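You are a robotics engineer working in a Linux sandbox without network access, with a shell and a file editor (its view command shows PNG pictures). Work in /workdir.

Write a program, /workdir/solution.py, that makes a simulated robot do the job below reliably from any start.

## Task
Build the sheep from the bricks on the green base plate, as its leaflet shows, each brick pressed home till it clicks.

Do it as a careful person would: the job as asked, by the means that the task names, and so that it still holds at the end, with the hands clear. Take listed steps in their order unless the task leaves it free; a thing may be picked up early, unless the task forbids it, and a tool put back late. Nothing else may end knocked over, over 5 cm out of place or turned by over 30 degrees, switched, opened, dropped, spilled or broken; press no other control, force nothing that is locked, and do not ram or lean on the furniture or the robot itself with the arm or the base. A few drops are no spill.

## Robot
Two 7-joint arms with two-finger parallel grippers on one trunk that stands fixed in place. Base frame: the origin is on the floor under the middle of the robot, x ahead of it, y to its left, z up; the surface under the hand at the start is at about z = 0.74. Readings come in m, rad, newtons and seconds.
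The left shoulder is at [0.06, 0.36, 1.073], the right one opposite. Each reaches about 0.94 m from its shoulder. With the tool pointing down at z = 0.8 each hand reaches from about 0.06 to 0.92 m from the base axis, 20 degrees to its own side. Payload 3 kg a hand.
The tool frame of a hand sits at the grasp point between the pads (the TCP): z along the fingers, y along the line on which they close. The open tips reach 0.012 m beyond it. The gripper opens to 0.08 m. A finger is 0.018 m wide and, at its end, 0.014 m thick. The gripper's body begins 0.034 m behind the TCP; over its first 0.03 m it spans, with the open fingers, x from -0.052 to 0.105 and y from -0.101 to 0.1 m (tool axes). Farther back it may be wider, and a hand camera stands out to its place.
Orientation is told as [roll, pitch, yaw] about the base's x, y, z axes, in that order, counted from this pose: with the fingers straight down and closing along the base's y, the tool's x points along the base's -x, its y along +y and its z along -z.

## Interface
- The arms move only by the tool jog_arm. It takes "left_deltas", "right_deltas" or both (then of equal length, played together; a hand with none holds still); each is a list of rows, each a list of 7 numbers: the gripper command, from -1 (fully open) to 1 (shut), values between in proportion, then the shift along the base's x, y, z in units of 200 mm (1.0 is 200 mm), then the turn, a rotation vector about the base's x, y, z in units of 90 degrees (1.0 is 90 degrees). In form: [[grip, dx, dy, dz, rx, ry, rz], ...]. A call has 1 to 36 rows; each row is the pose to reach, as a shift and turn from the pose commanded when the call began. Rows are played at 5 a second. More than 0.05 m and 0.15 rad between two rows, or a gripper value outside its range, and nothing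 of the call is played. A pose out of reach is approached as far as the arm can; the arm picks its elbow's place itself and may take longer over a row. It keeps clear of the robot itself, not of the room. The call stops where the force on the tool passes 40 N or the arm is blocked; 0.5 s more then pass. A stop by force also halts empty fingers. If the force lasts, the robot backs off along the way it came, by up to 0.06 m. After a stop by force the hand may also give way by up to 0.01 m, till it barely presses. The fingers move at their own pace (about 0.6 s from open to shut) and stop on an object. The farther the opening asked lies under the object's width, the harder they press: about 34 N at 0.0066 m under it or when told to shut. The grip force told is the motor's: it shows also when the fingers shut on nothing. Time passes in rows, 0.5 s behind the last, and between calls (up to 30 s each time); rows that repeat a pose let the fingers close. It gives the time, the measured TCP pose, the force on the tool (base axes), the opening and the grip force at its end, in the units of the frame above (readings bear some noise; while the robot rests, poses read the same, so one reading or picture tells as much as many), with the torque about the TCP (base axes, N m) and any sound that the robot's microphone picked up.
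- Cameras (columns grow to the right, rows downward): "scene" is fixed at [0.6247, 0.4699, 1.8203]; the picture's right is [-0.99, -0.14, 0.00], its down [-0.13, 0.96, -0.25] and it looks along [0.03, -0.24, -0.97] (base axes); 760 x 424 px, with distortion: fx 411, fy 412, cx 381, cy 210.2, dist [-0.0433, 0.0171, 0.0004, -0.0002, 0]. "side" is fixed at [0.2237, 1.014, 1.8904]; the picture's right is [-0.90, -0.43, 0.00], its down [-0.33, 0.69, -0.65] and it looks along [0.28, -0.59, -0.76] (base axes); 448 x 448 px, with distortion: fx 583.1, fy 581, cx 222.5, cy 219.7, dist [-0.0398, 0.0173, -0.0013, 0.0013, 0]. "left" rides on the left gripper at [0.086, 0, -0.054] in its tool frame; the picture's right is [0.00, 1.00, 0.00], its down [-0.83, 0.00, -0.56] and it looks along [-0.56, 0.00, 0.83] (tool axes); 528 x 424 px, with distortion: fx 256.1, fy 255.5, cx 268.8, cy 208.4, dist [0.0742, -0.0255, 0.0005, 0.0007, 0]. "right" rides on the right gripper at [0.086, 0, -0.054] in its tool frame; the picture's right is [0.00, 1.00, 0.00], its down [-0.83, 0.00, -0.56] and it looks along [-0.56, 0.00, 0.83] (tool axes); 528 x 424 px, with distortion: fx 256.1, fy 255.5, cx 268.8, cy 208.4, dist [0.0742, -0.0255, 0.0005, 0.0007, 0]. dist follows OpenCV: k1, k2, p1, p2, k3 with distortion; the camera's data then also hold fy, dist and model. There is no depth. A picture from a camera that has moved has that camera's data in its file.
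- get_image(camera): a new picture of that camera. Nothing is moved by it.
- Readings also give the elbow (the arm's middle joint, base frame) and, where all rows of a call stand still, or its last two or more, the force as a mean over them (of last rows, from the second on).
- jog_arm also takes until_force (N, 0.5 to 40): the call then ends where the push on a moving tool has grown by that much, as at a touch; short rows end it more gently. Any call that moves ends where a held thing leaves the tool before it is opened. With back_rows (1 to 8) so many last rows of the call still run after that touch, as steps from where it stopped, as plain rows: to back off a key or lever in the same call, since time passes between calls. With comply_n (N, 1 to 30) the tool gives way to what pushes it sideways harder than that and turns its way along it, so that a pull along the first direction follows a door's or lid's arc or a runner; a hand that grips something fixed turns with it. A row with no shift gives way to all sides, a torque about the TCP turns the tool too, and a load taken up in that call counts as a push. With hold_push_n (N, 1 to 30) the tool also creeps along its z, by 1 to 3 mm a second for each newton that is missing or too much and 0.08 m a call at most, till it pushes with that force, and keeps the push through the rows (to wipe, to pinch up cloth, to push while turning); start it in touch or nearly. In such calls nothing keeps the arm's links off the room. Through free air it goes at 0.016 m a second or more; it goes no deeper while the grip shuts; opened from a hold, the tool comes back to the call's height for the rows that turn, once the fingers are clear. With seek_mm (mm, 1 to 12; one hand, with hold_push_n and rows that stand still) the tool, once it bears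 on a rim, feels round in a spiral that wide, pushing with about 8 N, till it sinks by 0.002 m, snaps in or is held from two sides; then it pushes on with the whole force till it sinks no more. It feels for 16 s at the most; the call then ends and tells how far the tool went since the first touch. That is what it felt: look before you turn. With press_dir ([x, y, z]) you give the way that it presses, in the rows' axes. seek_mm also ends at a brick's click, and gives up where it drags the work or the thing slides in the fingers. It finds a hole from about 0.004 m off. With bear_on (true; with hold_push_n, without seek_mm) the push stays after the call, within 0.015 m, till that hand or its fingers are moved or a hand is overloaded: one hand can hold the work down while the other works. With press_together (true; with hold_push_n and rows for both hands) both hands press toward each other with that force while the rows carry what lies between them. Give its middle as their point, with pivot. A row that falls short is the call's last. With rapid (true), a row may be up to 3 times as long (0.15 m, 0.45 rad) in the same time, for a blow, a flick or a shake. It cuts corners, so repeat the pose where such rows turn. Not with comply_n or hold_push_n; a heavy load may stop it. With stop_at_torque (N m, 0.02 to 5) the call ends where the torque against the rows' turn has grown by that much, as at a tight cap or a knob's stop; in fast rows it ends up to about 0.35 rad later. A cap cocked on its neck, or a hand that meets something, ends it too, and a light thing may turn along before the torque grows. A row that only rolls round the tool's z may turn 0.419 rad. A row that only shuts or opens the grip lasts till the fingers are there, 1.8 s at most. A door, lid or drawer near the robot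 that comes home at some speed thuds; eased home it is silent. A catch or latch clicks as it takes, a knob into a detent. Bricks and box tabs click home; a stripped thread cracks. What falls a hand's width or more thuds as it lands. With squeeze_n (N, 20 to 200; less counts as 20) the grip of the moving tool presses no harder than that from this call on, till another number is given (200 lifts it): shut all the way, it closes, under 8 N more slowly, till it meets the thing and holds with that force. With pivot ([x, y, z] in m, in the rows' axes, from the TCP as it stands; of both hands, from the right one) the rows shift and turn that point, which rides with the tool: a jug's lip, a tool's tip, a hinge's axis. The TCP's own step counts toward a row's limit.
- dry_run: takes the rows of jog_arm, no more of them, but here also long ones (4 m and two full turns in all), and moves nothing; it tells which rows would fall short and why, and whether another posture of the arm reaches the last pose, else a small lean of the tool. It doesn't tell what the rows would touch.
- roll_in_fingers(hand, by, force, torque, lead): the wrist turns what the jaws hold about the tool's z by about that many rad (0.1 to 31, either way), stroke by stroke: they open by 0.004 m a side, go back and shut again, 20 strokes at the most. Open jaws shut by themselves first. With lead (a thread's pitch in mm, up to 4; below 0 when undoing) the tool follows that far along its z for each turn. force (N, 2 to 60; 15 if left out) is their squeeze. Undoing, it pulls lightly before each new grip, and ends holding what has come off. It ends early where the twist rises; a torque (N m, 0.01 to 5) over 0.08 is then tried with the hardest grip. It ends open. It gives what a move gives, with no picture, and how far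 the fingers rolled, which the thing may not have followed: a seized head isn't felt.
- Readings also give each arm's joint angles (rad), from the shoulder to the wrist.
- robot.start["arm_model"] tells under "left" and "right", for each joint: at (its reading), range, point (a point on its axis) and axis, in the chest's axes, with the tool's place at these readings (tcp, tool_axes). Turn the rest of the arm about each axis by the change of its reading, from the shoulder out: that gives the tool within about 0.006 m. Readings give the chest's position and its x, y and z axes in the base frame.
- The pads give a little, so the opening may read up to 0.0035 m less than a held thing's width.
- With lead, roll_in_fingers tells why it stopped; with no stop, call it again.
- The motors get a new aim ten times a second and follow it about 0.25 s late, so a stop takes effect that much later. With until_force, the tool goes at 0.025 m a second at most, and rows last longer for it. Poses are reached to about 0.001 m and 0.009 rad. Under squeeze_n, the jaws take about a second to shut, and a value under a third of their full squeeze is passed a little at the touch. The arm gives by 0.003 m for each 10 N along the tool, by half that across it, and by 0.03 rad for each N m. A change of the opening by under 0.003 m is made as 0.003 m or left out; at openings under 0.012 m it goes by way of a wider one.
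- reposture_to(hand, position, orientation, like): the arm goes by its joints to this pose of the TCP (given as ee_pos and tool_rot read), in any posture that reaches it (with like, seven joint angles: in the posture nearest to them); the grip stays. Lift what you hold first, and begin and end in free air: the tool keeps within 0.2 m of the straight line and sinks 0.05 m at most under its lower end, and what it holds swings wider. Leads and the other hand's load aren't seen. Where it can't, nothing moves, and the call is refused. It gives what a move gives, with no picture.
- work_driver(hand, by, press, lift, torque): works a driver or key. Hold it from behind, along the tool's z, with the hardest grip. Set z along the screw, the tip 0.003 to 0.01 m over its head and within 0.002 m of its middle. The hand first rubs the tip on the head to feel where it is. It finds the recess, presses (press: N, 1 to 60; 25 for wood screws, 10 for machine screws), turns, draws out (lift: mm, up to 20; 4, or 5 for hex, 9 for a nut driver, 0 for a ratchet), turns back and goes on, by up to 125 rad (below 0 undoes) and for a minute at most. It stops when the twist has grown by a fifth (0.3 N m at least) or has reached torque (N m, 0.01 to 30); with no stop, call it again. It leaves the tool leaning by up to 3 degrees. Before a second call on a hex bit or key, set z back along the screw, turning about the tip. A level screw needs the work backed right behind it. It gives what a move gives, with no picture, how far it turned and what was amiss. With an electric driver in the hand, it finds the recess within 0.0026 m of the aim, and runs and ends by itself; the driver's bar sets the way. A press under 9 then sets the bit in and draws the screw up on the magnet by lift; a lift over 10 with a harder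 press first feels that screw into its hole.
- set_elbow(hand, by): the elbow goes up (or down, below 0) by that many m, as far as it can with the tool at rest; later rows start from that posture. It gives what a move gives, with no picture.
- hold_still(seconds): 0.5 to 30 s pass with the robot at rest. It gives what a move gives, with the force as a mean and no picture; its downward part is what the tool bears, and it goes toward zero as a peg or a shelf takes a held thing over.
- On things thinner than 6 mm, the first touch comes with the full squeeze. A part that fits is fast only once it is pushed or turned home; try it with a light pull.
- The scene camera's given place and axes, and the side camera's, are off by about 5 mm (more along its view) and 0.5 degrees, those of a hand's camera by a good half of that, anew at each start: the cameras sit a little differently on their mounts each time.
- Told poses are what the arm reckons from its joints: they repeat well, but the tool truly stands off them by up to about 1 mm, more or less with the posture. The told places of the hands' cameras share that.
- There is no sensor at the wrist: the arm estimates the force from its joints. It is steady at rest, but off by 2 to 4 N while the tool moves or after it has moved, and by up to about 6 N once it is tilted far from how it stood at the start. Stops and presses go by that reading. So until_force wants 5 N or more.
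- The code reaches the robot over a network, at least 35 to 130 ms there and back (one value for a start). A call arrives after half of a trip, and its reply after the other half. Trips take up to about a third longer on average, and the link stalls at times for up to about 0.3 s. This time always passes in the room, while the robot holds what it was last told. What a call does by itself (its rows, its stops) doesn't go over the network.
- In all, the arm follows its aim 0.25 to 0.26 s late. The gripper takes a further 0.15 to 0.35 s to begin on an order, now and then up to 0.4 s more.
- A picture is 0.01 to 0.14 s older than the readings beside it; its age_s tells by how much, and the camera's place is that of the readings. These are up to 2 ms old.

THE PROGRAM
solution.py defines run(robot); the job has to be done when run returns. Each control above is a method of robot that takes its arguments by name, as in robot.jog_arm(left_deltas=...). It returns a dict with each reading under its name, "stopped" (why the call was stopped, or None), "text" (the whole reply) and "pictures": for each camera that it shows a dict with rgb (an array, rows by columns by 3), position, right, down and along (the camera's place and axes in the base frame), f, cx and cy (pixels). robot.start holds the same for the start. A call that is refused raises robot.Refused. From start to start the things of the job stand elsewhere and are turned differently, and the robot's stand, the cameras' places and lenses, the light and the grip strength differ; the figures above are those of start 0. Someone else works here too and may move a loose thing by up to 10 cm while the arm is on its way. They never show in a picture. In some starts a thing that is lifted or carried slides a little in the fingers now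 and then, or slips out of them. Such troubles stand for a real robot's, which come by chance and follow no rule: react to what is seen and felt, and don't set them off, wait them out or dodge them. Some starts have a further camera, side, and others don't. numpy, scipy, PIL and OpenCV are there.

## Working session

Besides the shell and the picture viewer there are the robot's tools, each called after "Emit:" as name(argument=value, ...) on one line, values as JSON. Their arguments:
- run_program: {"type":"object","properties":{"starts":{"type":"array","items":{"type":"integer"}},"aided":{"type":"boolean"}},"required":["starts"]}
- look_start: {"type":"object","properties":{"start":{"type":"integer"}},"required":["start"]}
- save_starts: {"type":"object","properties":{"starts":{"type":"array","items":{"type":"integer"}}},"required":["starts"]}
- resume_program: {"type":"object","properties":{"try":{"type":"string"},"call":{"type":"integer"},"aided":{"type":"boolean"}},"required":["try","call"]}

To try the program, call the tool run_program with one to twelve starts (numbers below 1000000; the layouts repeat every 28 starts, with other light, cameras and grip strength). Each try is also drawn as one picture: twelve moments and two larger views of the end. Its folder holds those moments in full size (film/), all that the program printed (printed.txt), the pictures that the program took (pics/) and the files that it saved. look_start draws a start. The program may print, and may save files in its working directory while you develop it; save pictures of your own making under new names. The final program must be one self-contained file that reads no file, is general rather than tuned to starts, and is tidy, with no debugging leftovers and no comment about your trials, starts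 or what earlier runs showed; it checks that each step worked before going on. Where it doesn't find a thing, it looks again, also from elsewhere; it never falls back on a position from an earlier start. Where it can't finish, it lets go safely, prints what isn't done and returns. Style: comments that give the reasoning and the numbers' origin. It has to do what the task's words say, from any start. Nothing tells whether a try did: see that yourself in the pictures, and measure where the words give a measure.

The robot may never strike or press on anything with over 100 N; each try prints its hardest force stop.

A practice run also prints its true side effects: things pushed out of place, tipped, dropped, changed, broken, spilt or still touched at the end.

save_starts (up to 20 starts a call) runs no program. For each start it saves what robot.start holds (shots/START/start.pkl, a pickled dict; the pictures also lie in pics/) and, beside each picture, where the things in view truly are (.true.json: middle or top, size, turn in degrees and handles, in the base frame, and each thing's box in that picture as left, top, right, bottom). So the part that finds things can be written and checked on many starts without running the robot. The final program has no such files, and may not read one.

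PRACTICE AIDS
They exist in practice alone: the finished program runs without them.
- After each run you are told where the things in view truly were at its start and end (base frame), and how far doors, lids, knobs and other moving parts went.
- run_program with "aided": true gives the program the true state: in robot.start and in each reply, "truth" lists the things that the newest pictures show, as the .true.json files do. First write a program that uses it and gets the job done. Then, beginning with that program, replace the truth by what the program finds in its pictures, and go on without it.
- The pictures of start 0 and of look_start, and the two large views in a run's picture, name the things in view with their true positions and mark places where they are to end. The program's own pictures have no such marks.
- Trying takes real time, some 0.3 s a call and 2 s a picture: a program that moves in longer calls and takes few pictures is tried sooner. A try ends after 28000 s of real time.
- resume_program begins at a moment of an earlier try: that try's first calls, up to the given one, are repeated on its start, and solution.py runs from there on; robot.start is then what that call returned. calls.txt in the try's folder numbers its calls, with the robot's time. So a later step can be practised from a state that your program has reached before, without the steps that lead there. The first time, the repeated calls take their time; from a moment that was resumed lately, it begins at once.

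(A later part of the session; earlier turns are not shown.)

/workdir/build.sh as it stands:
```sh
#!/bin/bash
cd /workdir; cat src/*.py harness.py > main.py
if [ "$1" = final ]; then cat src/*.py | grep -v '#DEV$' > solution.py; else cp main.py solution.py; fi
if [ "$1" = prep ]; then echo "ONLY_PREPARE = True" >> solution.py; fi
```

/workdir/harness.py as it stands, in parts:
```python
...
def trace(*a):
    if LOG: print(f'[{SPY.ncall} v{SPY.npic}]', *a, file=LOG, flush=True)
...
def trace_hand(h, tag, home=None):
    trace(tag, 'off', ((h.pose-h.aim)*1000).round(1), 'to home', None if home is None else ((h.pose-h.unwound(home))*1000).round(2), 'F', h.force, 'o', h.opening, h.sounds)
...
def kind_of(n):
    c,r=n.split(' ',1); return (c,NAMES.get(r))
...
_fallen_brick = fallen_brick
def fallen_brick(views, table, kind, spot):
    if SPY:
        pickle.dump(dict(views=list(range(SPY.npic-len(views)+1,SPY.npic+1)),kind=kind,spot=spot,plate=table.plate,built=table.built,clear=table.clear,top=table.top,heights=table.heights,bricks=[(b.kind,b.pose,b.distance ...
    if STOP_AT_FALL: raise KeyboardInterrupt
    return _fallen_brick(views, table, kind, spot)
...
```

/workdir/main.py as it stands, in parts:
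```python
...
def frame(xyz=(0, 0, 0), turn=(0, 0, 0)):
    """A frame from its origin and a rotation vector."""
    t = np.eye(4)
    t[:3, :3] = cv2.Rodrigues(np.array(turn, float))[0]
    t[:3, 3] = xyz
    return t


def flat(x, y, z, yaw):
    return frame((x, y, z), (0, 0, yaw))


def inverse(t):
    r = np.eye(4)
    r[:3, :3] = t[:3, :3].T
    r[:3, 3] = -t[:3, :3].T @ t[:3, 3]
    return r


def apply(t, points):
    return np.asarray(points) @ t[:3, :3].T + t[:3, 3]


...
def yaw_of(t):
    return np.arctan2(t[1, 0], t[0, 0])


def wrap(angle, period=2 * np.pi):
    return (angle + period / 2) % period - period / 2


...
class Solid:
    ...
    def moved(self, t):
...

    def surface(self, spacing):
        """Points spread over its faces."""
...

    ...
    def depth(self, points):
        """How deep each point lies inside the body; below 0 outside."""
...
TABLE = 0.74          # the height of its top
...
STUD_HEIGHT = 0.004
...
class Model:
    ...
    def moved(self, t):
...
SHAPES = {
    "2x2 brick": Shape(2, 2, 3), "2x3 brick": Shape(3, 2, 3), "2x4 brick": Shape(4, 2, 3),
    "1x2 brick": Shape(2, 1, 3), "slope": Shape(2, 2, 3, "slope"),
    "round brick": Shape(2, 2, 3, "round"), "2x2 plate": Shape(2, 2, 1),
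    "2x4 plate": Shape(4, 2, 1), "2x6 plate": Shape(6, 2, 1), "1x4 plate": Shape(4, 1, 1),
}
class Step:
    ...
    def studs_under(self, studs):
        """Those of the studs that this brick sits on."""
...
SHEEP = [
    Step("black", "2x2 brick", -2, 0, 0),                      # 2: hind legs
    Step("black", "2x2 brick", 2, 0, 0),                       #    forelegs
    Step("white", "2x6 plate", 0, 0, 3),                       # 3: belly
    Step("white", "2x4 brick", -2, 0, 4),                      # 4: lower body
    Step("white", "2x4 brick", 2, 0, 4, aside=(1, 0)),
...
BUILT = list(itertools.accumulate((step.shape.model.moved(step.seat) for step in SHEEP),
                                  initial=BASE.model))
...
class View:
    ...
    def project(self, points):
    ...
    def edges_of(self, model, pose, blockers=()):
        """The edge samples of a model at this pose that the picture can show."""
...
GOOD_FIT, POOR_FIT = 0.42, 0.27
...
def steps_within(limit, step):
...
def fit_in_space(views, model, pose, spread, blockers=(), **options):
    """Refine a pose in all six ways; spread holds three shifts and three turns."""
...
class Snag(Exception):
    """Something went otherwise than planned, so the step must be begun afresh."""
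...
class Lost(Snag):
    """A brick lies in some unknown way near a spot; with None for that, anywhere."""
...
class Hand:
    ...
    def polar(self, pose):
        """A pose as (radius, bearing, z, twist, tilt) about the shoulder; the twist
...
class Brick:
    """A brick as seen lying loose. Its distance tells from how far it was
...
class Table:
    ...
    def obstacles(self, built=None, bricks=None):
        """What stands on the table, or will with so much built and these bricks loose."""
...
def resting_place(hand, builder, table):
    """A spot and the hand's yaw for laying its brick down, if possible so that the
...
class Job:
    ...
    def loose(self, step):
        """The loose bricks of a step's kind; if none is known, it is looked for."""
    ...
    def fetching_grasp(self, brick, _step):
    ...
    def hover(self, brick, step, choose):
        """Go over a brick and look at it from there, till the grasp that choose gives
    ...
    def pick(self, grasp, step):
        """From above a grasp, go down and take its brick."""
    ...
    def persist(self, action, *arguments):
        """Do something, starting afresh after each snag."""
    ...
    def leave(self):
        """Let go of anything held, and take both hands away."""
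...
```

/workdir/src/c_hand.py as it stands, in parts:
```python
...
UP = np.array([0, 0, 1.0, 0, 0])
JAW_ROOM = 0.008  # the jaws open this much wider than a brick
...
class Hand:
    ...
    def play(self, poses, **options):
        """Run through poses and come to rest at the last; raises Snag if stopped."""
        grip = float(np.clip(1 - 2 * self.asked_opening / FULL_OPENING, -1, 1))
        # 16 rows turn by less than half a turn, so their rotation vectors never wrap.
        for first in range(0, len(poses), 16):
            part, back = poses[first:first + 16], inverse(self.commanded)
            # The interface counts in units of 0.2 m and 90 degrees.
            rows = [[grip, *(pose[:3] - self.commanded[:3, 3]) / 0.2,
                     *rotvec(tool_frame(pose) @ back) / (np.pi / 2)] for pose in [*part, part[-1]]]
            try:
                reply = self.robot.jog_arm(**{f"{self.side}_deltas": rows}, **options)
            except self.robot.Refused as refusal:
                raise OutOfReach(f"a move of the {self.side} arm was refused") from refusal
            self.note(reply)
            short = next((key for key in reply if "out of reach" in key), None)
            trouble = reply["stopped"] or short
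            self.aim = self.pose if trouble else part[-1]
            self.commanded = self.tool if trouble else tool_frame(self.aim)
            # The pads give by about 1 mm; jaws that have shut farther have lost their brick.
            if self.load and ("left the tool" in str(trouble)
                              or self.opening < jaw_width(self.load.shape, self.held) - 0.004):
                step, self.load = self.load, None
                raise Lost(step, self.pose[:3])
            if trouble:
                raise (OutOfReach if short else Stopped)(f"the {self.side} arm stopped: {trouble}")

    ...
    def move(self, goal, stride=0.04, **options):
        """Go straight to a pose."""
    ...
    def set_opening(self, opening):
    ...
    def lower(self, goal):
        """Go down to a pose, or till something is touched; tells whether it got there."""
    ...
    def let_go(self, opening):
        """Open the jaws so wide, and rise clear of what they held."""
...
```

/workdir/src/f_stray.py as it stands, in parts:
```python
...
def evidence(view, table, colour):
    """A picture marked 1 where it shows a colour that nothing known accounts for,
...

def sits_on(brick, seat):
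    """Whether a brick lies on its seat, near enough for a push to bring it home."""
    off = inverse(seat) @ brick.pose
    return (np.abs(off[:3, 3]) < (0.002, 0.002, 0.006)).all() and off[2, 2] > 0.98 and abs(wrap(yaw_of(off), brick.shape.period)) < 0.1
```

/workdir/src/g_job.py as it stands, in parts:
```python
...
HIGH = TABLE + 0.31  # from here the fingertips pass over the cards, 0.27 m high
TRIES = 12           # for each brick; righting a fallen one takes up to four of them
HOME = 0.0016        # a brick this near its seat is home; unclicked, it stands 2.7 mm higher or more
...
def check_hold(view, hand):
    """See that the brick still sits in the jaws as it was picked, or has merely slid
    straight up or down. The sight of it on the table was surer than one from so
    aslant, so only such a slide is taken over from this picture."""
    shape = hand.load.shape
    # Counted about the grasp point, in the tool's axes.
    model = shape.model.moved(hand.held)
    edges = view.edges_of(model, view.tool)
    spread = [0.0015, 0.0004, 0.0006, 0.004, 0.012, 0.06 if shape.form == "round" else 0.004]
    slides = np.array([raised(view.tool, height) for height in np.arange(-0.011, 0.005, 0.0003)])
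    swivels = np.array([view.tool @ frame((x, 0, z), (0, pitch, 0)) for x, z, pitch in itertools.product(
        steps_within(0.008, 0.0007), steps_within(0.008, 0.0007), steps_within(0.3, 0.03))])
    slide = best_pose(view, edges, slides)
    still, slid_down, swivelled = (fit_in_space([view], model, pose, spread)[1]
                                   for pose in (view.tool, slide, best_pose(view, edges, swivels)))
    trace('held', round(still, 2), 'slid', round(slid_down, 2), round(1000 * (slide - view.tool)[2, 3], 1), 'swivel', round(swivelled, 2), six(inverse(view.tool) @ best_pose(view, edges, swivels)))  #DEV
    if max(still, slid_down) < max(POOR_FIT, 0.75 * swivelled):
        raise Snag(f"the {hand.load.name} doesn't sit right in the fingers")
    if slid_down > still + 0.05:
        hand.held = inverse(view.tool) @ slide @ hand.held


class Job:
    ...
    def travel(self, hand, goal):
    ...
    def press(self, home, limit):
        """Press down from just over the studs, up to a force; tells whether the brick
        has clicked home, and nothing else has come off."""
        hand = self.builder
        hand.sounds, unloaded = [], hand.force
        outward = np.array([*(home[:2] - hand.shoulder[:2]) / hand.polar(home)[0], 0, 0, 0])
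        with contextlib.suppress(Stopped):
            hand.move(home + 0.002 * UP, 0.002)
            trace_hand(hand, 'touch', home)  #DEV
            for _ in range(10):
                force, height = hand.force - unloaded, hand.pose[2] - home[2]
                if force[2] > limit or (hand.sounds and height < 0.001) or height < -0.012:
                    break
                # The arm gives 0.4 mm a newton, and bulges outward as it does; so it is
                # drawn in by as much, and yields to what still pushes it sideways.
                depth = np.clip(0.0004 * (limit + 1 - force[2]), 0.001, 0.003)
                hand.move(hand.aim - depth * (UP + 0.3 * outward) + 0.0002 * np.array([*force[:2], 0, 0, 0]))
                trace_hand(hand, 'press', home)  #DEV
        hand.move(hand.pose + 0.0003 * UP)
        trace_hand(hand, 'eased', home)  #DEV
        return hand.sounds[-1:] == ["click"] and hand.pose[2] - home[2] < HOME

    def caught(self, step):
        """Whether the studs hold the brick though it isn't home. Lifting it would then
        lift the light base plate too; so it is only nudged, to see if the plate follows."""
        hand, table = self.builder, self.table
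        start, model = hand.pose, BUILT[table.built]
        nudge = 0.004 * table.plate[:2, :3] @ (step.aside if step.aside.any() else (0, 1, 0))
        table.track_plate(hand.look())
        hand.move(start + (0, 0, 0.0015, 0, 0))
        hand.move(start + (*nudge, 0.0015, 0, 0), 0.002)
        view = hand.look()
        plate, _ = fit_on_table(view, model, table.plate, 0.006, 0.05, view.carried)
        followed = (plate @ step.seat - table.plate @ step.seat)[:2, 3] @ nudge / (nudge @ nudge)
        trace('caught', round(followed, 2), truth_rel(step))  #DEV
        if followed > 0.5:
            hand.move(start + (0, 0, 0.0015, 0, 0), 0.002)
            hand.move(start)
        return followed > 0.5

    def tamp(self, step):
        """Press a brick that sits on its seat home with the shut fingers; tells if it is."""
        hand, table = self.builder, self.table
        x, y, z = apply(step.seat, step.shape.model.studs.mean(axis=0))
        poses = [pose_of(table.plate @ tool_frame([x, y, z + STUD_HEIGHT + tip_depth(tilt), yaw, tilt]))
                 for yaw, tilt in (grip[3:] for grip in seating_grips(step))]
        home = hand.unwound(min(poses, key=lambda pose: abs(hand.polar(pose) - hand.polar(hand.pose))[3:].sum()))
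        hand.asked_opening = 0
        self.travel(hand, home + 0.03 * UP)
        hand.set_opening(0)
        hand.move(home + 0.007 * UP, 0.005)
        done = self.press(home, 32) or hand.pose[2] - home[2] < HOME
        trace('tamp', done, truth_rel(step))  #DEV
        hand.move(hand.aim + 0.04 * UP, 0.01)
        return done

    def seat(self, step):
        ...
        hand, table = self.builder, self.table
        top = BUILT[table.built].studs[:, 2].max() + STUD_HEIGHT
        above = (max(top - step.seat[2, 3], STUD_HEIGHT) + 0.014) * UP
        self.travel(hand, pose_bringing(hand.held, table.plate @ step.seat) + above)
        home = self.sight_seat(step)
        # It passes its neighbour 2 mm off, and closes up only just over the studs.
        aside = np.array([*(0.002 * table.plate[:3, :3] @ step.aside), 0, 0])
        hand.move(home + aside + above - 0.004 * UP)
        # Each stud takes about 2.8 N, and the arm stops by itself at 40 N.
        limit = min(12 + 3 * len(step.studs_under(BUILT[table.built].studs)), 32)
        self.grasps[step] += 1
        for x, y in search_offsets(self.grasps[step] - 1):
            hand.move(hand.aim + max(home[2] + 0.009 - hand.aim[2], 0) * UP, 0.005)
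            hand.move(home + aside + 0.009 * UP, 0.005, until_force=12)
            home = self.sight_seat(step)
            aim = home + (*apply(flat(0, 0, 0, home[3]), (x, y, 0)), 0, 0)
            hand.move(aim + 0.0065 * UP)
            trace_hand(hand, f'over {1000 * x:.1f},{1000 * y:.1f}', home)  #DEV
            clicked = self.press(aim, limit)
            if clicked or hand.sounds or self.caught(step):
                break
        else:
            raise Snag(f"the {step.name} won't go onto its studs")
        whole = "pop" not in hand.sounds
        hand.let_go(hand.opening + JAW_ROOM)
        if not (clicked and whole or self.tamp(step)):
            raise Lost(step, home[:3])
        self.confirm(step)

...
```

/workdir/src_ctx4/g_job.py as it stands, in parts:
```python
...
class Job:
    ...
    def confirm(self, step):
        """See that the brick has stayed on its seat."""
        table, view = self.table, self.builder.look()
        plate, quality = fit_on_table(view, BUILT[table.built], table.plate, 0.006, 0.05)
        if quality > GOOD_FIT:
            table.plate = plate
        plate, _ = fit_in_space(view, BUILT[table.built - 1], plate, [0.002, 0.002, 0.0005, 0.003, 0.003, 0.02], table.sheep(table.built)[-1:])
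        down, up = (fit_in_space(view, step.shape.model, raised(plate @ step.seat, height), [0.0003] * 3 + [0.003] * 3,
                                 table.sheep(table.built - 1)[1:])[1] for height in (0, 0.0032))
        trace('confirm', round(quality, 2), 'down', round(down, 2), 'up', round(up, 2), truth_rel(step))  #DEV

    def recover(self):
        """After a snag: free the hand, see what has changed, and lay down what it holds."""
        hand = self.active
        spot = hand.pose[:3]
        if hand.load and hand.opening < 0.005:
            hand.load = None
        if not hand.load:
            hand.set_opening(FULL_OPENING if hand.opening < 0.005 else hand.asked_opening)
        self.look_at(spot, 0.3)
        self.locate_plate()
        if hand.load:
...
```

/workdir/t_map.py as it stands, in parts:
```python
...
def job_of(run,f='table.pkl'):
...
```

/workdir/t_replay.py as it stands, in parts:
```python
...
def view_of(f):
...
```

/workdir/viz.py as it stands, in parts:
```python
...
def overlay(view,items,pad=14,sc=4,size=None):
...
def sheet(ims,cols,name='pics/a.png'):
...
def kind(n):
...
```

View /workdir/shots/25/pics/000_scene.png

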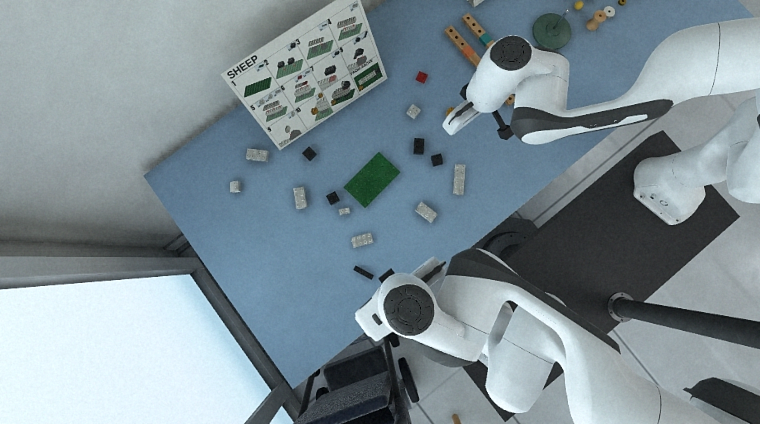

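```bash
cd /workdir
cat > sub.py <<'EOF'
def sub(f,a,b):
    f=f if '/' in f or f.endswith('harness.py') else 'src/'+f
    s=open(f).read(); assert s.count(a)==1,(f,a,s.count(a)); open(f,'w').write(s.replace(a,b))
EOF
python - <<'EOF'
from sub import sub
sub('c_hand.py','''            part, back = poses[first:first + 16], inverse(self.commanded)
''','''            part, back = np.array(poses[first:first + 16]), inverse(self.commanded)
            # The robot keeps its commanded pose to 0.1 mm and 1 mrad. Finer poses would be
            # rounded there, and from call to call the two accounts would drift apart.
            part[:, :3] = part[:, :3].round(4)
            part[:, 3:] += wrap(part[:, 3:]).round(3) - wrap(part[:, 3:])
''')
sub('g_job.py','''    if slid_down > still + 0.05:''','''    # The camera's own error can feign a slide of 1 mm.
    if slid_down > still + 0.05 and abs(slide[2, 3] - view.tool[2, 3]) > 0.0012:''')
sub('g_job.py','''        """Press down from just over the studs, up to a force; tells whether the brick
        has clicked home, and nothing else has come off."""''','''        """Press down from just over the studs till it clicks, or up to a force."""''')
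sub('g_job.py','''        trace_hand(hand, 'eased', home)  #DEV
        return hand.sounds[-1:] == ["click"] and hand.pose[2] - home[2] < HOME
''','''        trace_hand(hand, 'eased', home)  #DEV
''')
sub('g_job.py','''        if followed > 0.5:
            hand.move(start + (0, 0, 0.0015, 0, 0), 0.002)
            hand.move(start)
        return followed > 0.5
''','''        table.plate = plate
        return followed > 0.5

    def push_on(self, step, home):
        """Push the held brick onto its studs; tells whether they have taken it."""
        hand = self.builder
        # Each stud takes about 2.8 N.
        for limit in (min(12 + 3 * len(step.studs_under(BUILT[self.table.built].studs)), HARDEST), HARDEST):
            self.press(home, limit)
            if hand.sounds:
                return True
            if not self.caught(step):
                return False
            home = np.array([*hand.pose[:2], *home[2:]])
        return True
''')
sub('g_job.py','''        done = self.press(home, 32) or hand.pose[2] - home[2] < HOME
''','''        self.press(home, HARDEST)
        done = "click" in hand.sounds or hand.pose[2] - home[2] < HOME
''')
sub('g_job.py','''        # Each stud takes about 2.8 N, and the arm stops by itself at 40 N.
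        limit = min(12 + 3 * len(step.studs_under(BUILT[table.built].studs)), 32)
''','')
sub('g_job.py','''            clicked = self.press(aim, limit)
            if clicked or hand.sounds or self.caught(step):
                break
''','''            if self.push_on(step, aim):
                break
''')
sub('g_job.py','''        whole = "pop" not in hand.sounds
        hand.let_go(hand.opening + JAW_ROOM)
        if not (clicked and whole or self.tamp(step)):
''','''        # A pop tells that a joint below has come open, which a push from above shuts again.
        clicked = set(hand.sounds) == {"click"} and hand.pose[2] - home[2] < HOME
        hand.let_go(hand.opening + JAW_ROOM)
        if not (clicked or self.tamp(step)):
''')
sub('g_job.py','''TRIES = 12 ''','''HARDEST = 32         # newtons for a press; the arm stops by itself at 40
TRIES = 12 ''')
sub('g_job.py','''        self.travel(hand, home + 0.03 * UP)
        hand.set_opening(0)
        hand.move(home + 0.007 * UP, 0.005)
''','''        self.travel(hand, home + 0.03 * UP)
        hand.set_opening(0)
        hand.lower(home + 0.007 * UP)
''')
s=open('src/f_stray.py').read()
s=s.replace('''def fallen_brick(views, table, kind, spot):
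    return None
''','''def marks_at(view, marks, points):
    """What a marked picture reads at points in space; 0 beyond its border."""
    pixels = view.project(points).astype(np.float32)
    return cv2.remap(marks, pixels.reshape(len(pixels), -1, 2), None, cv2.INTER_LINEAR).reshape(pixels.shape[:-1])


def climbed(poses, merit, shifts):
    """Move each of many poses to where it has more merit, by ever smaller random steps.
    Gives the poses and their merits."""
    random, best = np.random.default_rng(0), merit(poses)
    for shift in shifts:
        trials = poses.copy()
        trials[:, :3, 3] += random.normal(0, shift, (len(poses), 3))
        turns = Rotation.from_rotvec(random.normal(0, shift / 0.03, (len(poses), 3)))
        trials[:, :3, :3] = turns.as_matrix() @ poses[:, :3, :3]
        merits = merit(trials)
        poses, best = np.where((merits > best)[:, None, None], trials, poses), np.maximum(merits, best)
    return poses, best


def fallen_brick(views, table, kind, spot):
    """The brick that views from several sides show near a spot, or None.

    Its outlines tell where it is and how its walls stand. Which way its studs point
    is then told by its edges.
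    """
    shape, solids = SHAPES[kind[1]], table.obstacles().solids
    marked = [(view, evidence(view, table, kind[0])) for view in views]
    soft, softer = ([(view, cv2.GaussianBlur(marks, (0, 0), blur)) for view, marks in marked] for blur in (2, 6))
    grid = steps_within(0.1, 0.005)
    places = np.stack(np.meshgrid(spot[0] + grid, spot[1] + grid, TABLE + np.arange(0.005, 0.16, 0.005)), axis=-1)
    votes = sum(marks_at(view, marks, places) for view, marks in softer)
    middle = places.reshape(-1, 3)[votes.argmax()]
    # From here on, poses are those of the brick's middle.
    centred = frame(-shape.middle)
    skin = apply(centred, shape.model.solids[0].surface(shape.size.max() / 9))
    near = [solid for solid in solids if solid.depth(middle) > -0.07]

    def sunk(points):
        """How deep bodies of these points lie in the table or in things on it."""
        depths = [TABLE - points[..., 2], *(solid.depth(points) - STUD_HEIGHT for solid in near)]
        return np.max(depths, axis=(0, -1)).clip(0)

    def merit(poses):
        points = skin @ poses[:, :3, :3].transpose(0, 2, 1) + poses[:, None, :3, 3]
        return np.mean([marks_at(view, marks, points) for view, marks in soft], axis=(0, 2)) - 30 * sunk(points)

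    sides = [frame(turn=turn) for turn in Rotation.create_group("O").as_rotvec()]
    starts = np.array([flat(*middle, yaw) @ side for side in sides for yaw in np.radians([0, 22, 45, 67])])
    poses, merits = climbed(starts, merit, np.geomspace(0.008, 0.0005, 150))
    trace('votes', round(float(votes.max()), 2), middle.round(3), 'merit', merits.max().round(2))  #DEV
    guesses = []
    for pose in poses[np.argsort(-merits)[:30]]:
        turns = [inverse(guess) @ pose for guess in guesses]
        if not any(turn[2, 2] > 0.97 and abs(wrap(yaw_of(turn), shape.period)) < 0.25 for turn in turns):
            guesses.append(pose)
    best, best_score = None, 0
    fallen_brick.all = []  #DEV
    for guess in guesses:
        model = shape.model.moved(centred)
        pose = guess @ centred
        for reaches in ((6, 5, 4, 3), (3, 2, 1.5, 1)):
            pose, quality = fit_in_space(views, shape.model, pose, [0.004] * 3 + [0.15] * 3, near, reaches=reaches)
        count = sum(len(view.edges_of(shape.model, pose, near)) for view in views)
        outline = merit((pose @ inverse(centred))[None])[0]
        score = (quality - 0.2) * count
        fallen_brick.all.append((round(score), round(quality, 2), count, round(float(outline), 2), pose))  #DEV
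        if quality > POOR_FIT and outline > 0 and score > best_score:
            best, best_score = Brick(kind, pose, 0), score
    return best
''')
open('src/f_stray.py','w').write(s)
EOF
cat > t_fall.py <<'EOF'
from t_map import *
from t_replay import view_of
from viz import overlay,sheet
import glob,main
def case(f):
    run=f.split('/')[1]; job,d=job_of(run,f.split('/')[2]); V=[view_of(f'runs/{run}/v{n:03d}.pkl') for n in d['views']]
    T=[x for v,dd in V for x in dd['truth'] or [] if kind_of(x['name'])==d['kind']]
    T=[x for x in T if not any(np.linalg.norm(s.corners.mean(0)-x['centre'])<0.006 for s in job.table.obstacles().solids)]
    return job,d,[v for v,_ in V],min(T,key=lambda x:np.linalg.norm(x['centre'][:2]-d['spot'][:2])) if T else None
if __name__=='__main__':
  ims=[]; verbose='-v' in sys.argv
  for f in sorted(sum((glob.glob(f'runs/{a}*.pkl') for a in sys.argv[1:] if a!='-v'),[])):
    job,d,V,x=case(f); t0=time.time(); b=main._fallen_brick(V,job.table,d['kind'],d['spot'])
    tilt=lambda p: round(np.degrees(np.arccos(np.clip(p[2,2],-1,1))))
    A=sorted(main._fallen_brick.all if hasattr(main._fallen_brick,'all') else main.fallen_brick.all,key=lambda a:-a[0])
    print(f[5:],*d['kind'],len(V),'true',x and (round(x['centre'][2]-TABLE,3),x['tilt']),'mine',b and (tilt(b.pose),x and ((b.place-x['centre'])*1000).round(0)),[(*a[:4],tilt(a[4])) for a in A[:6 if verbose else 2]],f'{time.time()-t0:.0f}s',flush=True)
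    pose=b.pose if b else A[0][4] if A else flat(*d['spot'],0)
    row=[]
    for v in V[:5]:
        try: row.append(overlay(v,[(SHAPES[d['kind'][1]].model,pose)],size=190))
        except Exception: pass
    ims+=row+[np.zeros((192,192,3),np.uint8)]*(5-len(row))
  sheet(ims,5)
EOF
./build.sh; python t_fall.py '020*/fall' -v
```

```text
020_start11/fall052.pkl white 2x2 brick 4 true (0.012, 0) mine (1, array([ 1., -1., -0.])) [(614, 0.73, 1148, 0.77, 1), (499, 0.76, 892, 0.76, 178), (159, 0.37, 949, 0.67, 87), (146, 0.36, 920, 0.68, 95), (90, 0.3, 946, 0.63, 85)] 3s
020_start15/fall061.pkl white 2x4 plate 5 true (0.005, 0) mine (0, array([-0., -1.,  0.])) [(1076, 0.71, 2090, 0.65, 0), (702, 0.68, 1455, 0.65, 180), (346, 0.46, 1320, 0.5, 118), (210, 0.33, 1568, 0.53, 63), (198, 0.33, 1531, 0.64, 84), (161, 0.31, 1509, 0.6, 91)] 1s
020_start2/fall035.pkl white 2x6 plate 4 true (0.005, 0) mine (0, array([-1.,  1.,  0.])) [(925, 0.61, 2272, 0.57, 0), (925, 0.61, 2272, 0.57, 0), (649, 0.63, 1513, 0.57, 180), (391, 0.46, 1513, 0.56, 167), (311, 0.42, 1396, 0.56, 151), (147, 0.27, 2055, 0.53, 39)] 1s
020_start9/fall075.pkl black 2x3 brick 5 true (0.093, 1) mine (179, array([-0., -0., -5.])) [(595, 0.66, 1280, 0.24, 179), (580, 0.65, 1280, 0.24, 179), (140, 0.29, 1625, 0.28, 14), (114, 0.29, 1262, 0.24, 70), (97, 0.28, 1166, 0.26, 104), (96, 0.28, 1187, 0.27, 84)] 3s
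```

View /workdir/pics/a.png

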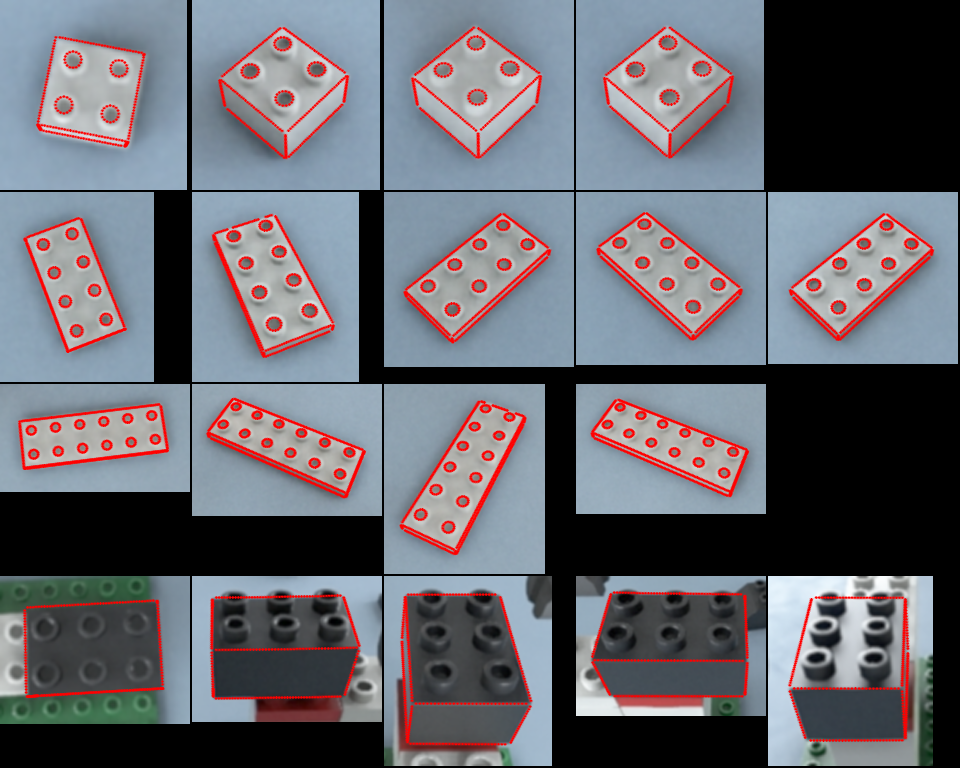

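```bash
cd /workdir && python - <<'EOF'
s=open('src/f_stray.py').read()
a=s.index('    # From here on, poses are those'); b=s.index('def sits_on')
s=s[:a]+'''    # From here on, poses are those of the middle of the brick's body.
    model = shape.model.moved(frame((0, 0, -shape.height / 2)))
    skin = model.solids[0].surface(shape.size.max() / 9)
    near = [solid for solid in solids if solid.depth(middle) > -0.07]

    def merit(poses):
        points = skin @ poses[:, :3, :3].transpose(0, 2, 1) + poses[:, None, :3, 3]
        sunk = np.max([TABLE - points[..., 2], *(solid.depth(points) - STUD_HEIGHT for solid in near)], axis=(0, 2))
        return np.mean([marks_at(view, marks, points) for view, marks in soft], axis=(0, 2)) - 30 * sunk.clip(0)

    def best_fit(guesses):
        """Fit each different guess to the edges. The best has found the most of them
        beyond those that would be met by chance."""
        fits, tried = [], []
        for pose in guesses:
            turns = [inverse(other) @ pose for other in tried]
            if any(turn[2, 2] > 0.97 and abs(wrap(yaw_of(turn), shape.period)) < 0.25 for turn in turns):
                continue
            tried.append(pose)
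            for reaches in ((6, 5, 4, 3), (3, 2, 1.5, 1)):
                pose, quality = fit_in_space(views, model, pose, [0.004] * 3 + [0.15] * 3, near, reaches=reaches)
            count = sum(len(view.edges_of(model, pose, near)) for view in views)
            fits.append(((quality - 0.3) * count, quality, pose))
        fallen_brick.all = [(round(f[0]), round(f[1], 2), round(float(merit(f[2][None])[0]), 2), f[2] @ frame((0, 0, -shape.height / 2))) for f in fits]  #DEV
        return max(fits, key=lambda fit: fit[0])[1:]

    sides = [frame(turn=turn) for turn in Rotation.create_group("O").as_rotvec()]
    starts = np.array([flat(*middle, yaw) @ side for side in sides for yaw in np.radians([0, 22, 45, 67])])
    poses, merits = climbed(starts, merit, np.geomspace(0.008, 0.0005, 150))
    trace('votes', round(float(votes.max()), 2), middle.round(3), 'merit', merits.max().round(2))  #DEV
    _, pose = best_fit(poses[np.argsort(-merits)[:30]])
    size = np.ptp(skin, axis=0)
    quality, pose = best_fit([pose @ side for side in sides if np.allclose(np.abs(side[:3, :3] @ size), size, atol=0.005)])
    trace('fallen', round(quality, 2), merit(pose[None]).round(2))  #DEV
    if quality < POOR_FIT or merit(pose[None])[0] < 0:
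        return None
    return Brick(kind, pose @ frame((0, 0, -shape.height / 2)), 0)


'''+s[b:]
open('src/f_stray.py','w').write(s)
EOF
sed -i 's/(\*a\[:4\],tilt(a\[4\]))/(*a[:3],tilt(a[3]))/; s/A\[0\]\[4\]/A[0][3]/' t_fall.py
cat > exp4.py <<'EOF'

# injected drops from a half-built state
def drops(robot):
    job=Job(robot); t=job.table; t.built=BUILT_N
    job.persist(job.prepare); rng=np.random.default_rng(SEED)
    kinds=[s for s in SHEEP[t.built:]]; rng.shuffle(kinds)
    for n,step in enumerate((kinds*3)[:DROPS]):
        trace('##### drop',n,step.name)
        def drop():
            b=job.loose(step)[0]
            if not job.fetching_grasp(b,step): return
            job.pick(job.hover(b,step,job.fetching_grasp),step); h=job.active
            mode=MODES[n%len(MODES)]
            if mode=='table':
                spot,yaw=resting_place(h,job.builder,t); z=rng.uniform(0.06,0.14); pose=np.array([*spot[:2],TABLE+z,h.polar(np.array([*spot,0,0]))[1]+np.pi,rng.uniform(0.9,1.5)])
            else:
                p=apply(t.plate,(rng.uniform(-.07,.07),rng.uniform(-.03,.03),0)); top=BUILT[t.built].studs[:,2].max()
                pose=np.array([*p[:2],TABLE+top+0.04,yaw_of(t.plate)+np.pi*rng.integers(2)+rng.normal(0,.4),0])
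                if not h.reaches(pose): pose[3]+=np.pi
            job.travel(h,pose); h.load=None; h.set_opening(0.08); h.move(h.aim+0.03*UP)
            job.fallen=Lost(step,pose[:3])
        try:
            job.persist(drop)
            def after():
                if job.fallen: raise Snag('begin')
            job.persist(after); trace('##### OK')
        except Snag as e: trace('##### FAILED',e); job.fallen=None
    job.leave()
_run=drops
EOF
./build.sh; python t_fall.py '020*/fall'; grep -n "=====" runs/020_start0/log.txt | cut -c1-50 | tr '\n' ' '; sed -n '238,246p' runs/020_start0/calls.txt | cut -c1-100
```

```text
020_start11/fall052.pkl white 2x2 brick 4 true (0.012, 0) mine (1, array([ 1., -1., -0.])) [(501, 0.74, 0.77, 1), (410, 0.76, 0.76, 178)] 3s
020_start15/fall061.pkl white 2x4 plate 5 true (0.005, 0) mine (0, array([-0., -1.,  0.])) [(866, 0.71, 0.65, 0), (557, 0.68, 0.65, 180)] 1s
020_start2/fall035.pkl white 2x6 plate 4 true (0.005, 0) mine (0, array([-1.,  1.,  0.])) [(698, 0.61, 0.57, 0), (498, 0.63, 0.57, 180)] 1s
020_start9/fall075.pkl black 2x3 brick 5 true (0.093, 1) mine (1, array([-1., -0., -0.])) [(592, 0.66, 0.24, 1), (451, 0.65, 0.24, 179)] 3s
17:[45 v16] ===== 0 black 2x2 brick 39:[74 v21] ===== 1 black 2x2 brick 59:[98 v25] ===== 2 white 2x6 plate 88:[148 v30] ===== 3 white 2x4 brick 109:[173 v34] ===== 4 white 2x4 brick 130:[197 v38] ===== 5 white slope 150:[220 v42] ===== 6 white 2x4 brick 179:[261 v47] ===== 7 white 2x2 brick 200:[285 v51] ===== 8 white 2x4 plate 221:[309 v55] ===== 9 red 2x2 plate 240:[331 v59] ===== 10 black 2x3 brick 259:[353 v63] ===== 11 black 1x4 plate 278:[375 v67] ===== 12 black slope 311:[415 v74] ===== 13 white 1x2 brick 330:[442 v78] ===== 14 yellow round brick 238 385.1 s get_image
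239 387.6 s jog_arm
240 389.4 s jog_arm
241 392.1 s jog_arm
242 393.9 s jog_arm
243 395.1 s jog_arm
244 397.8 s jog_arm
245 397.9 s get_image
246 399.6 s jog_arm
```

```bash
cd /workdir && python - <<'EOF'
s=open('exp4.py').read()
s=s.replace('''t.built=BUILT_N
    job.persist(job.prepare); rng=np.random.default_rng(SEED)
''','''
    job.persist(job.prepare); rng=np.random.default_rng(int(t.plate[0,3]*100)+SEED)
    for step in SHEEP[:rng.choice(BUILTS)]: job.persist(job.add,step)
''')
s+='''
SEED=0; BUILTS=[1,2,3,5]; DROPS=8; MODES=['table','sheep']
'''
open('exp4.py','w').write(s)
EOF
cat main.py exp4.py > solution.py
```

```text
(no output)
```

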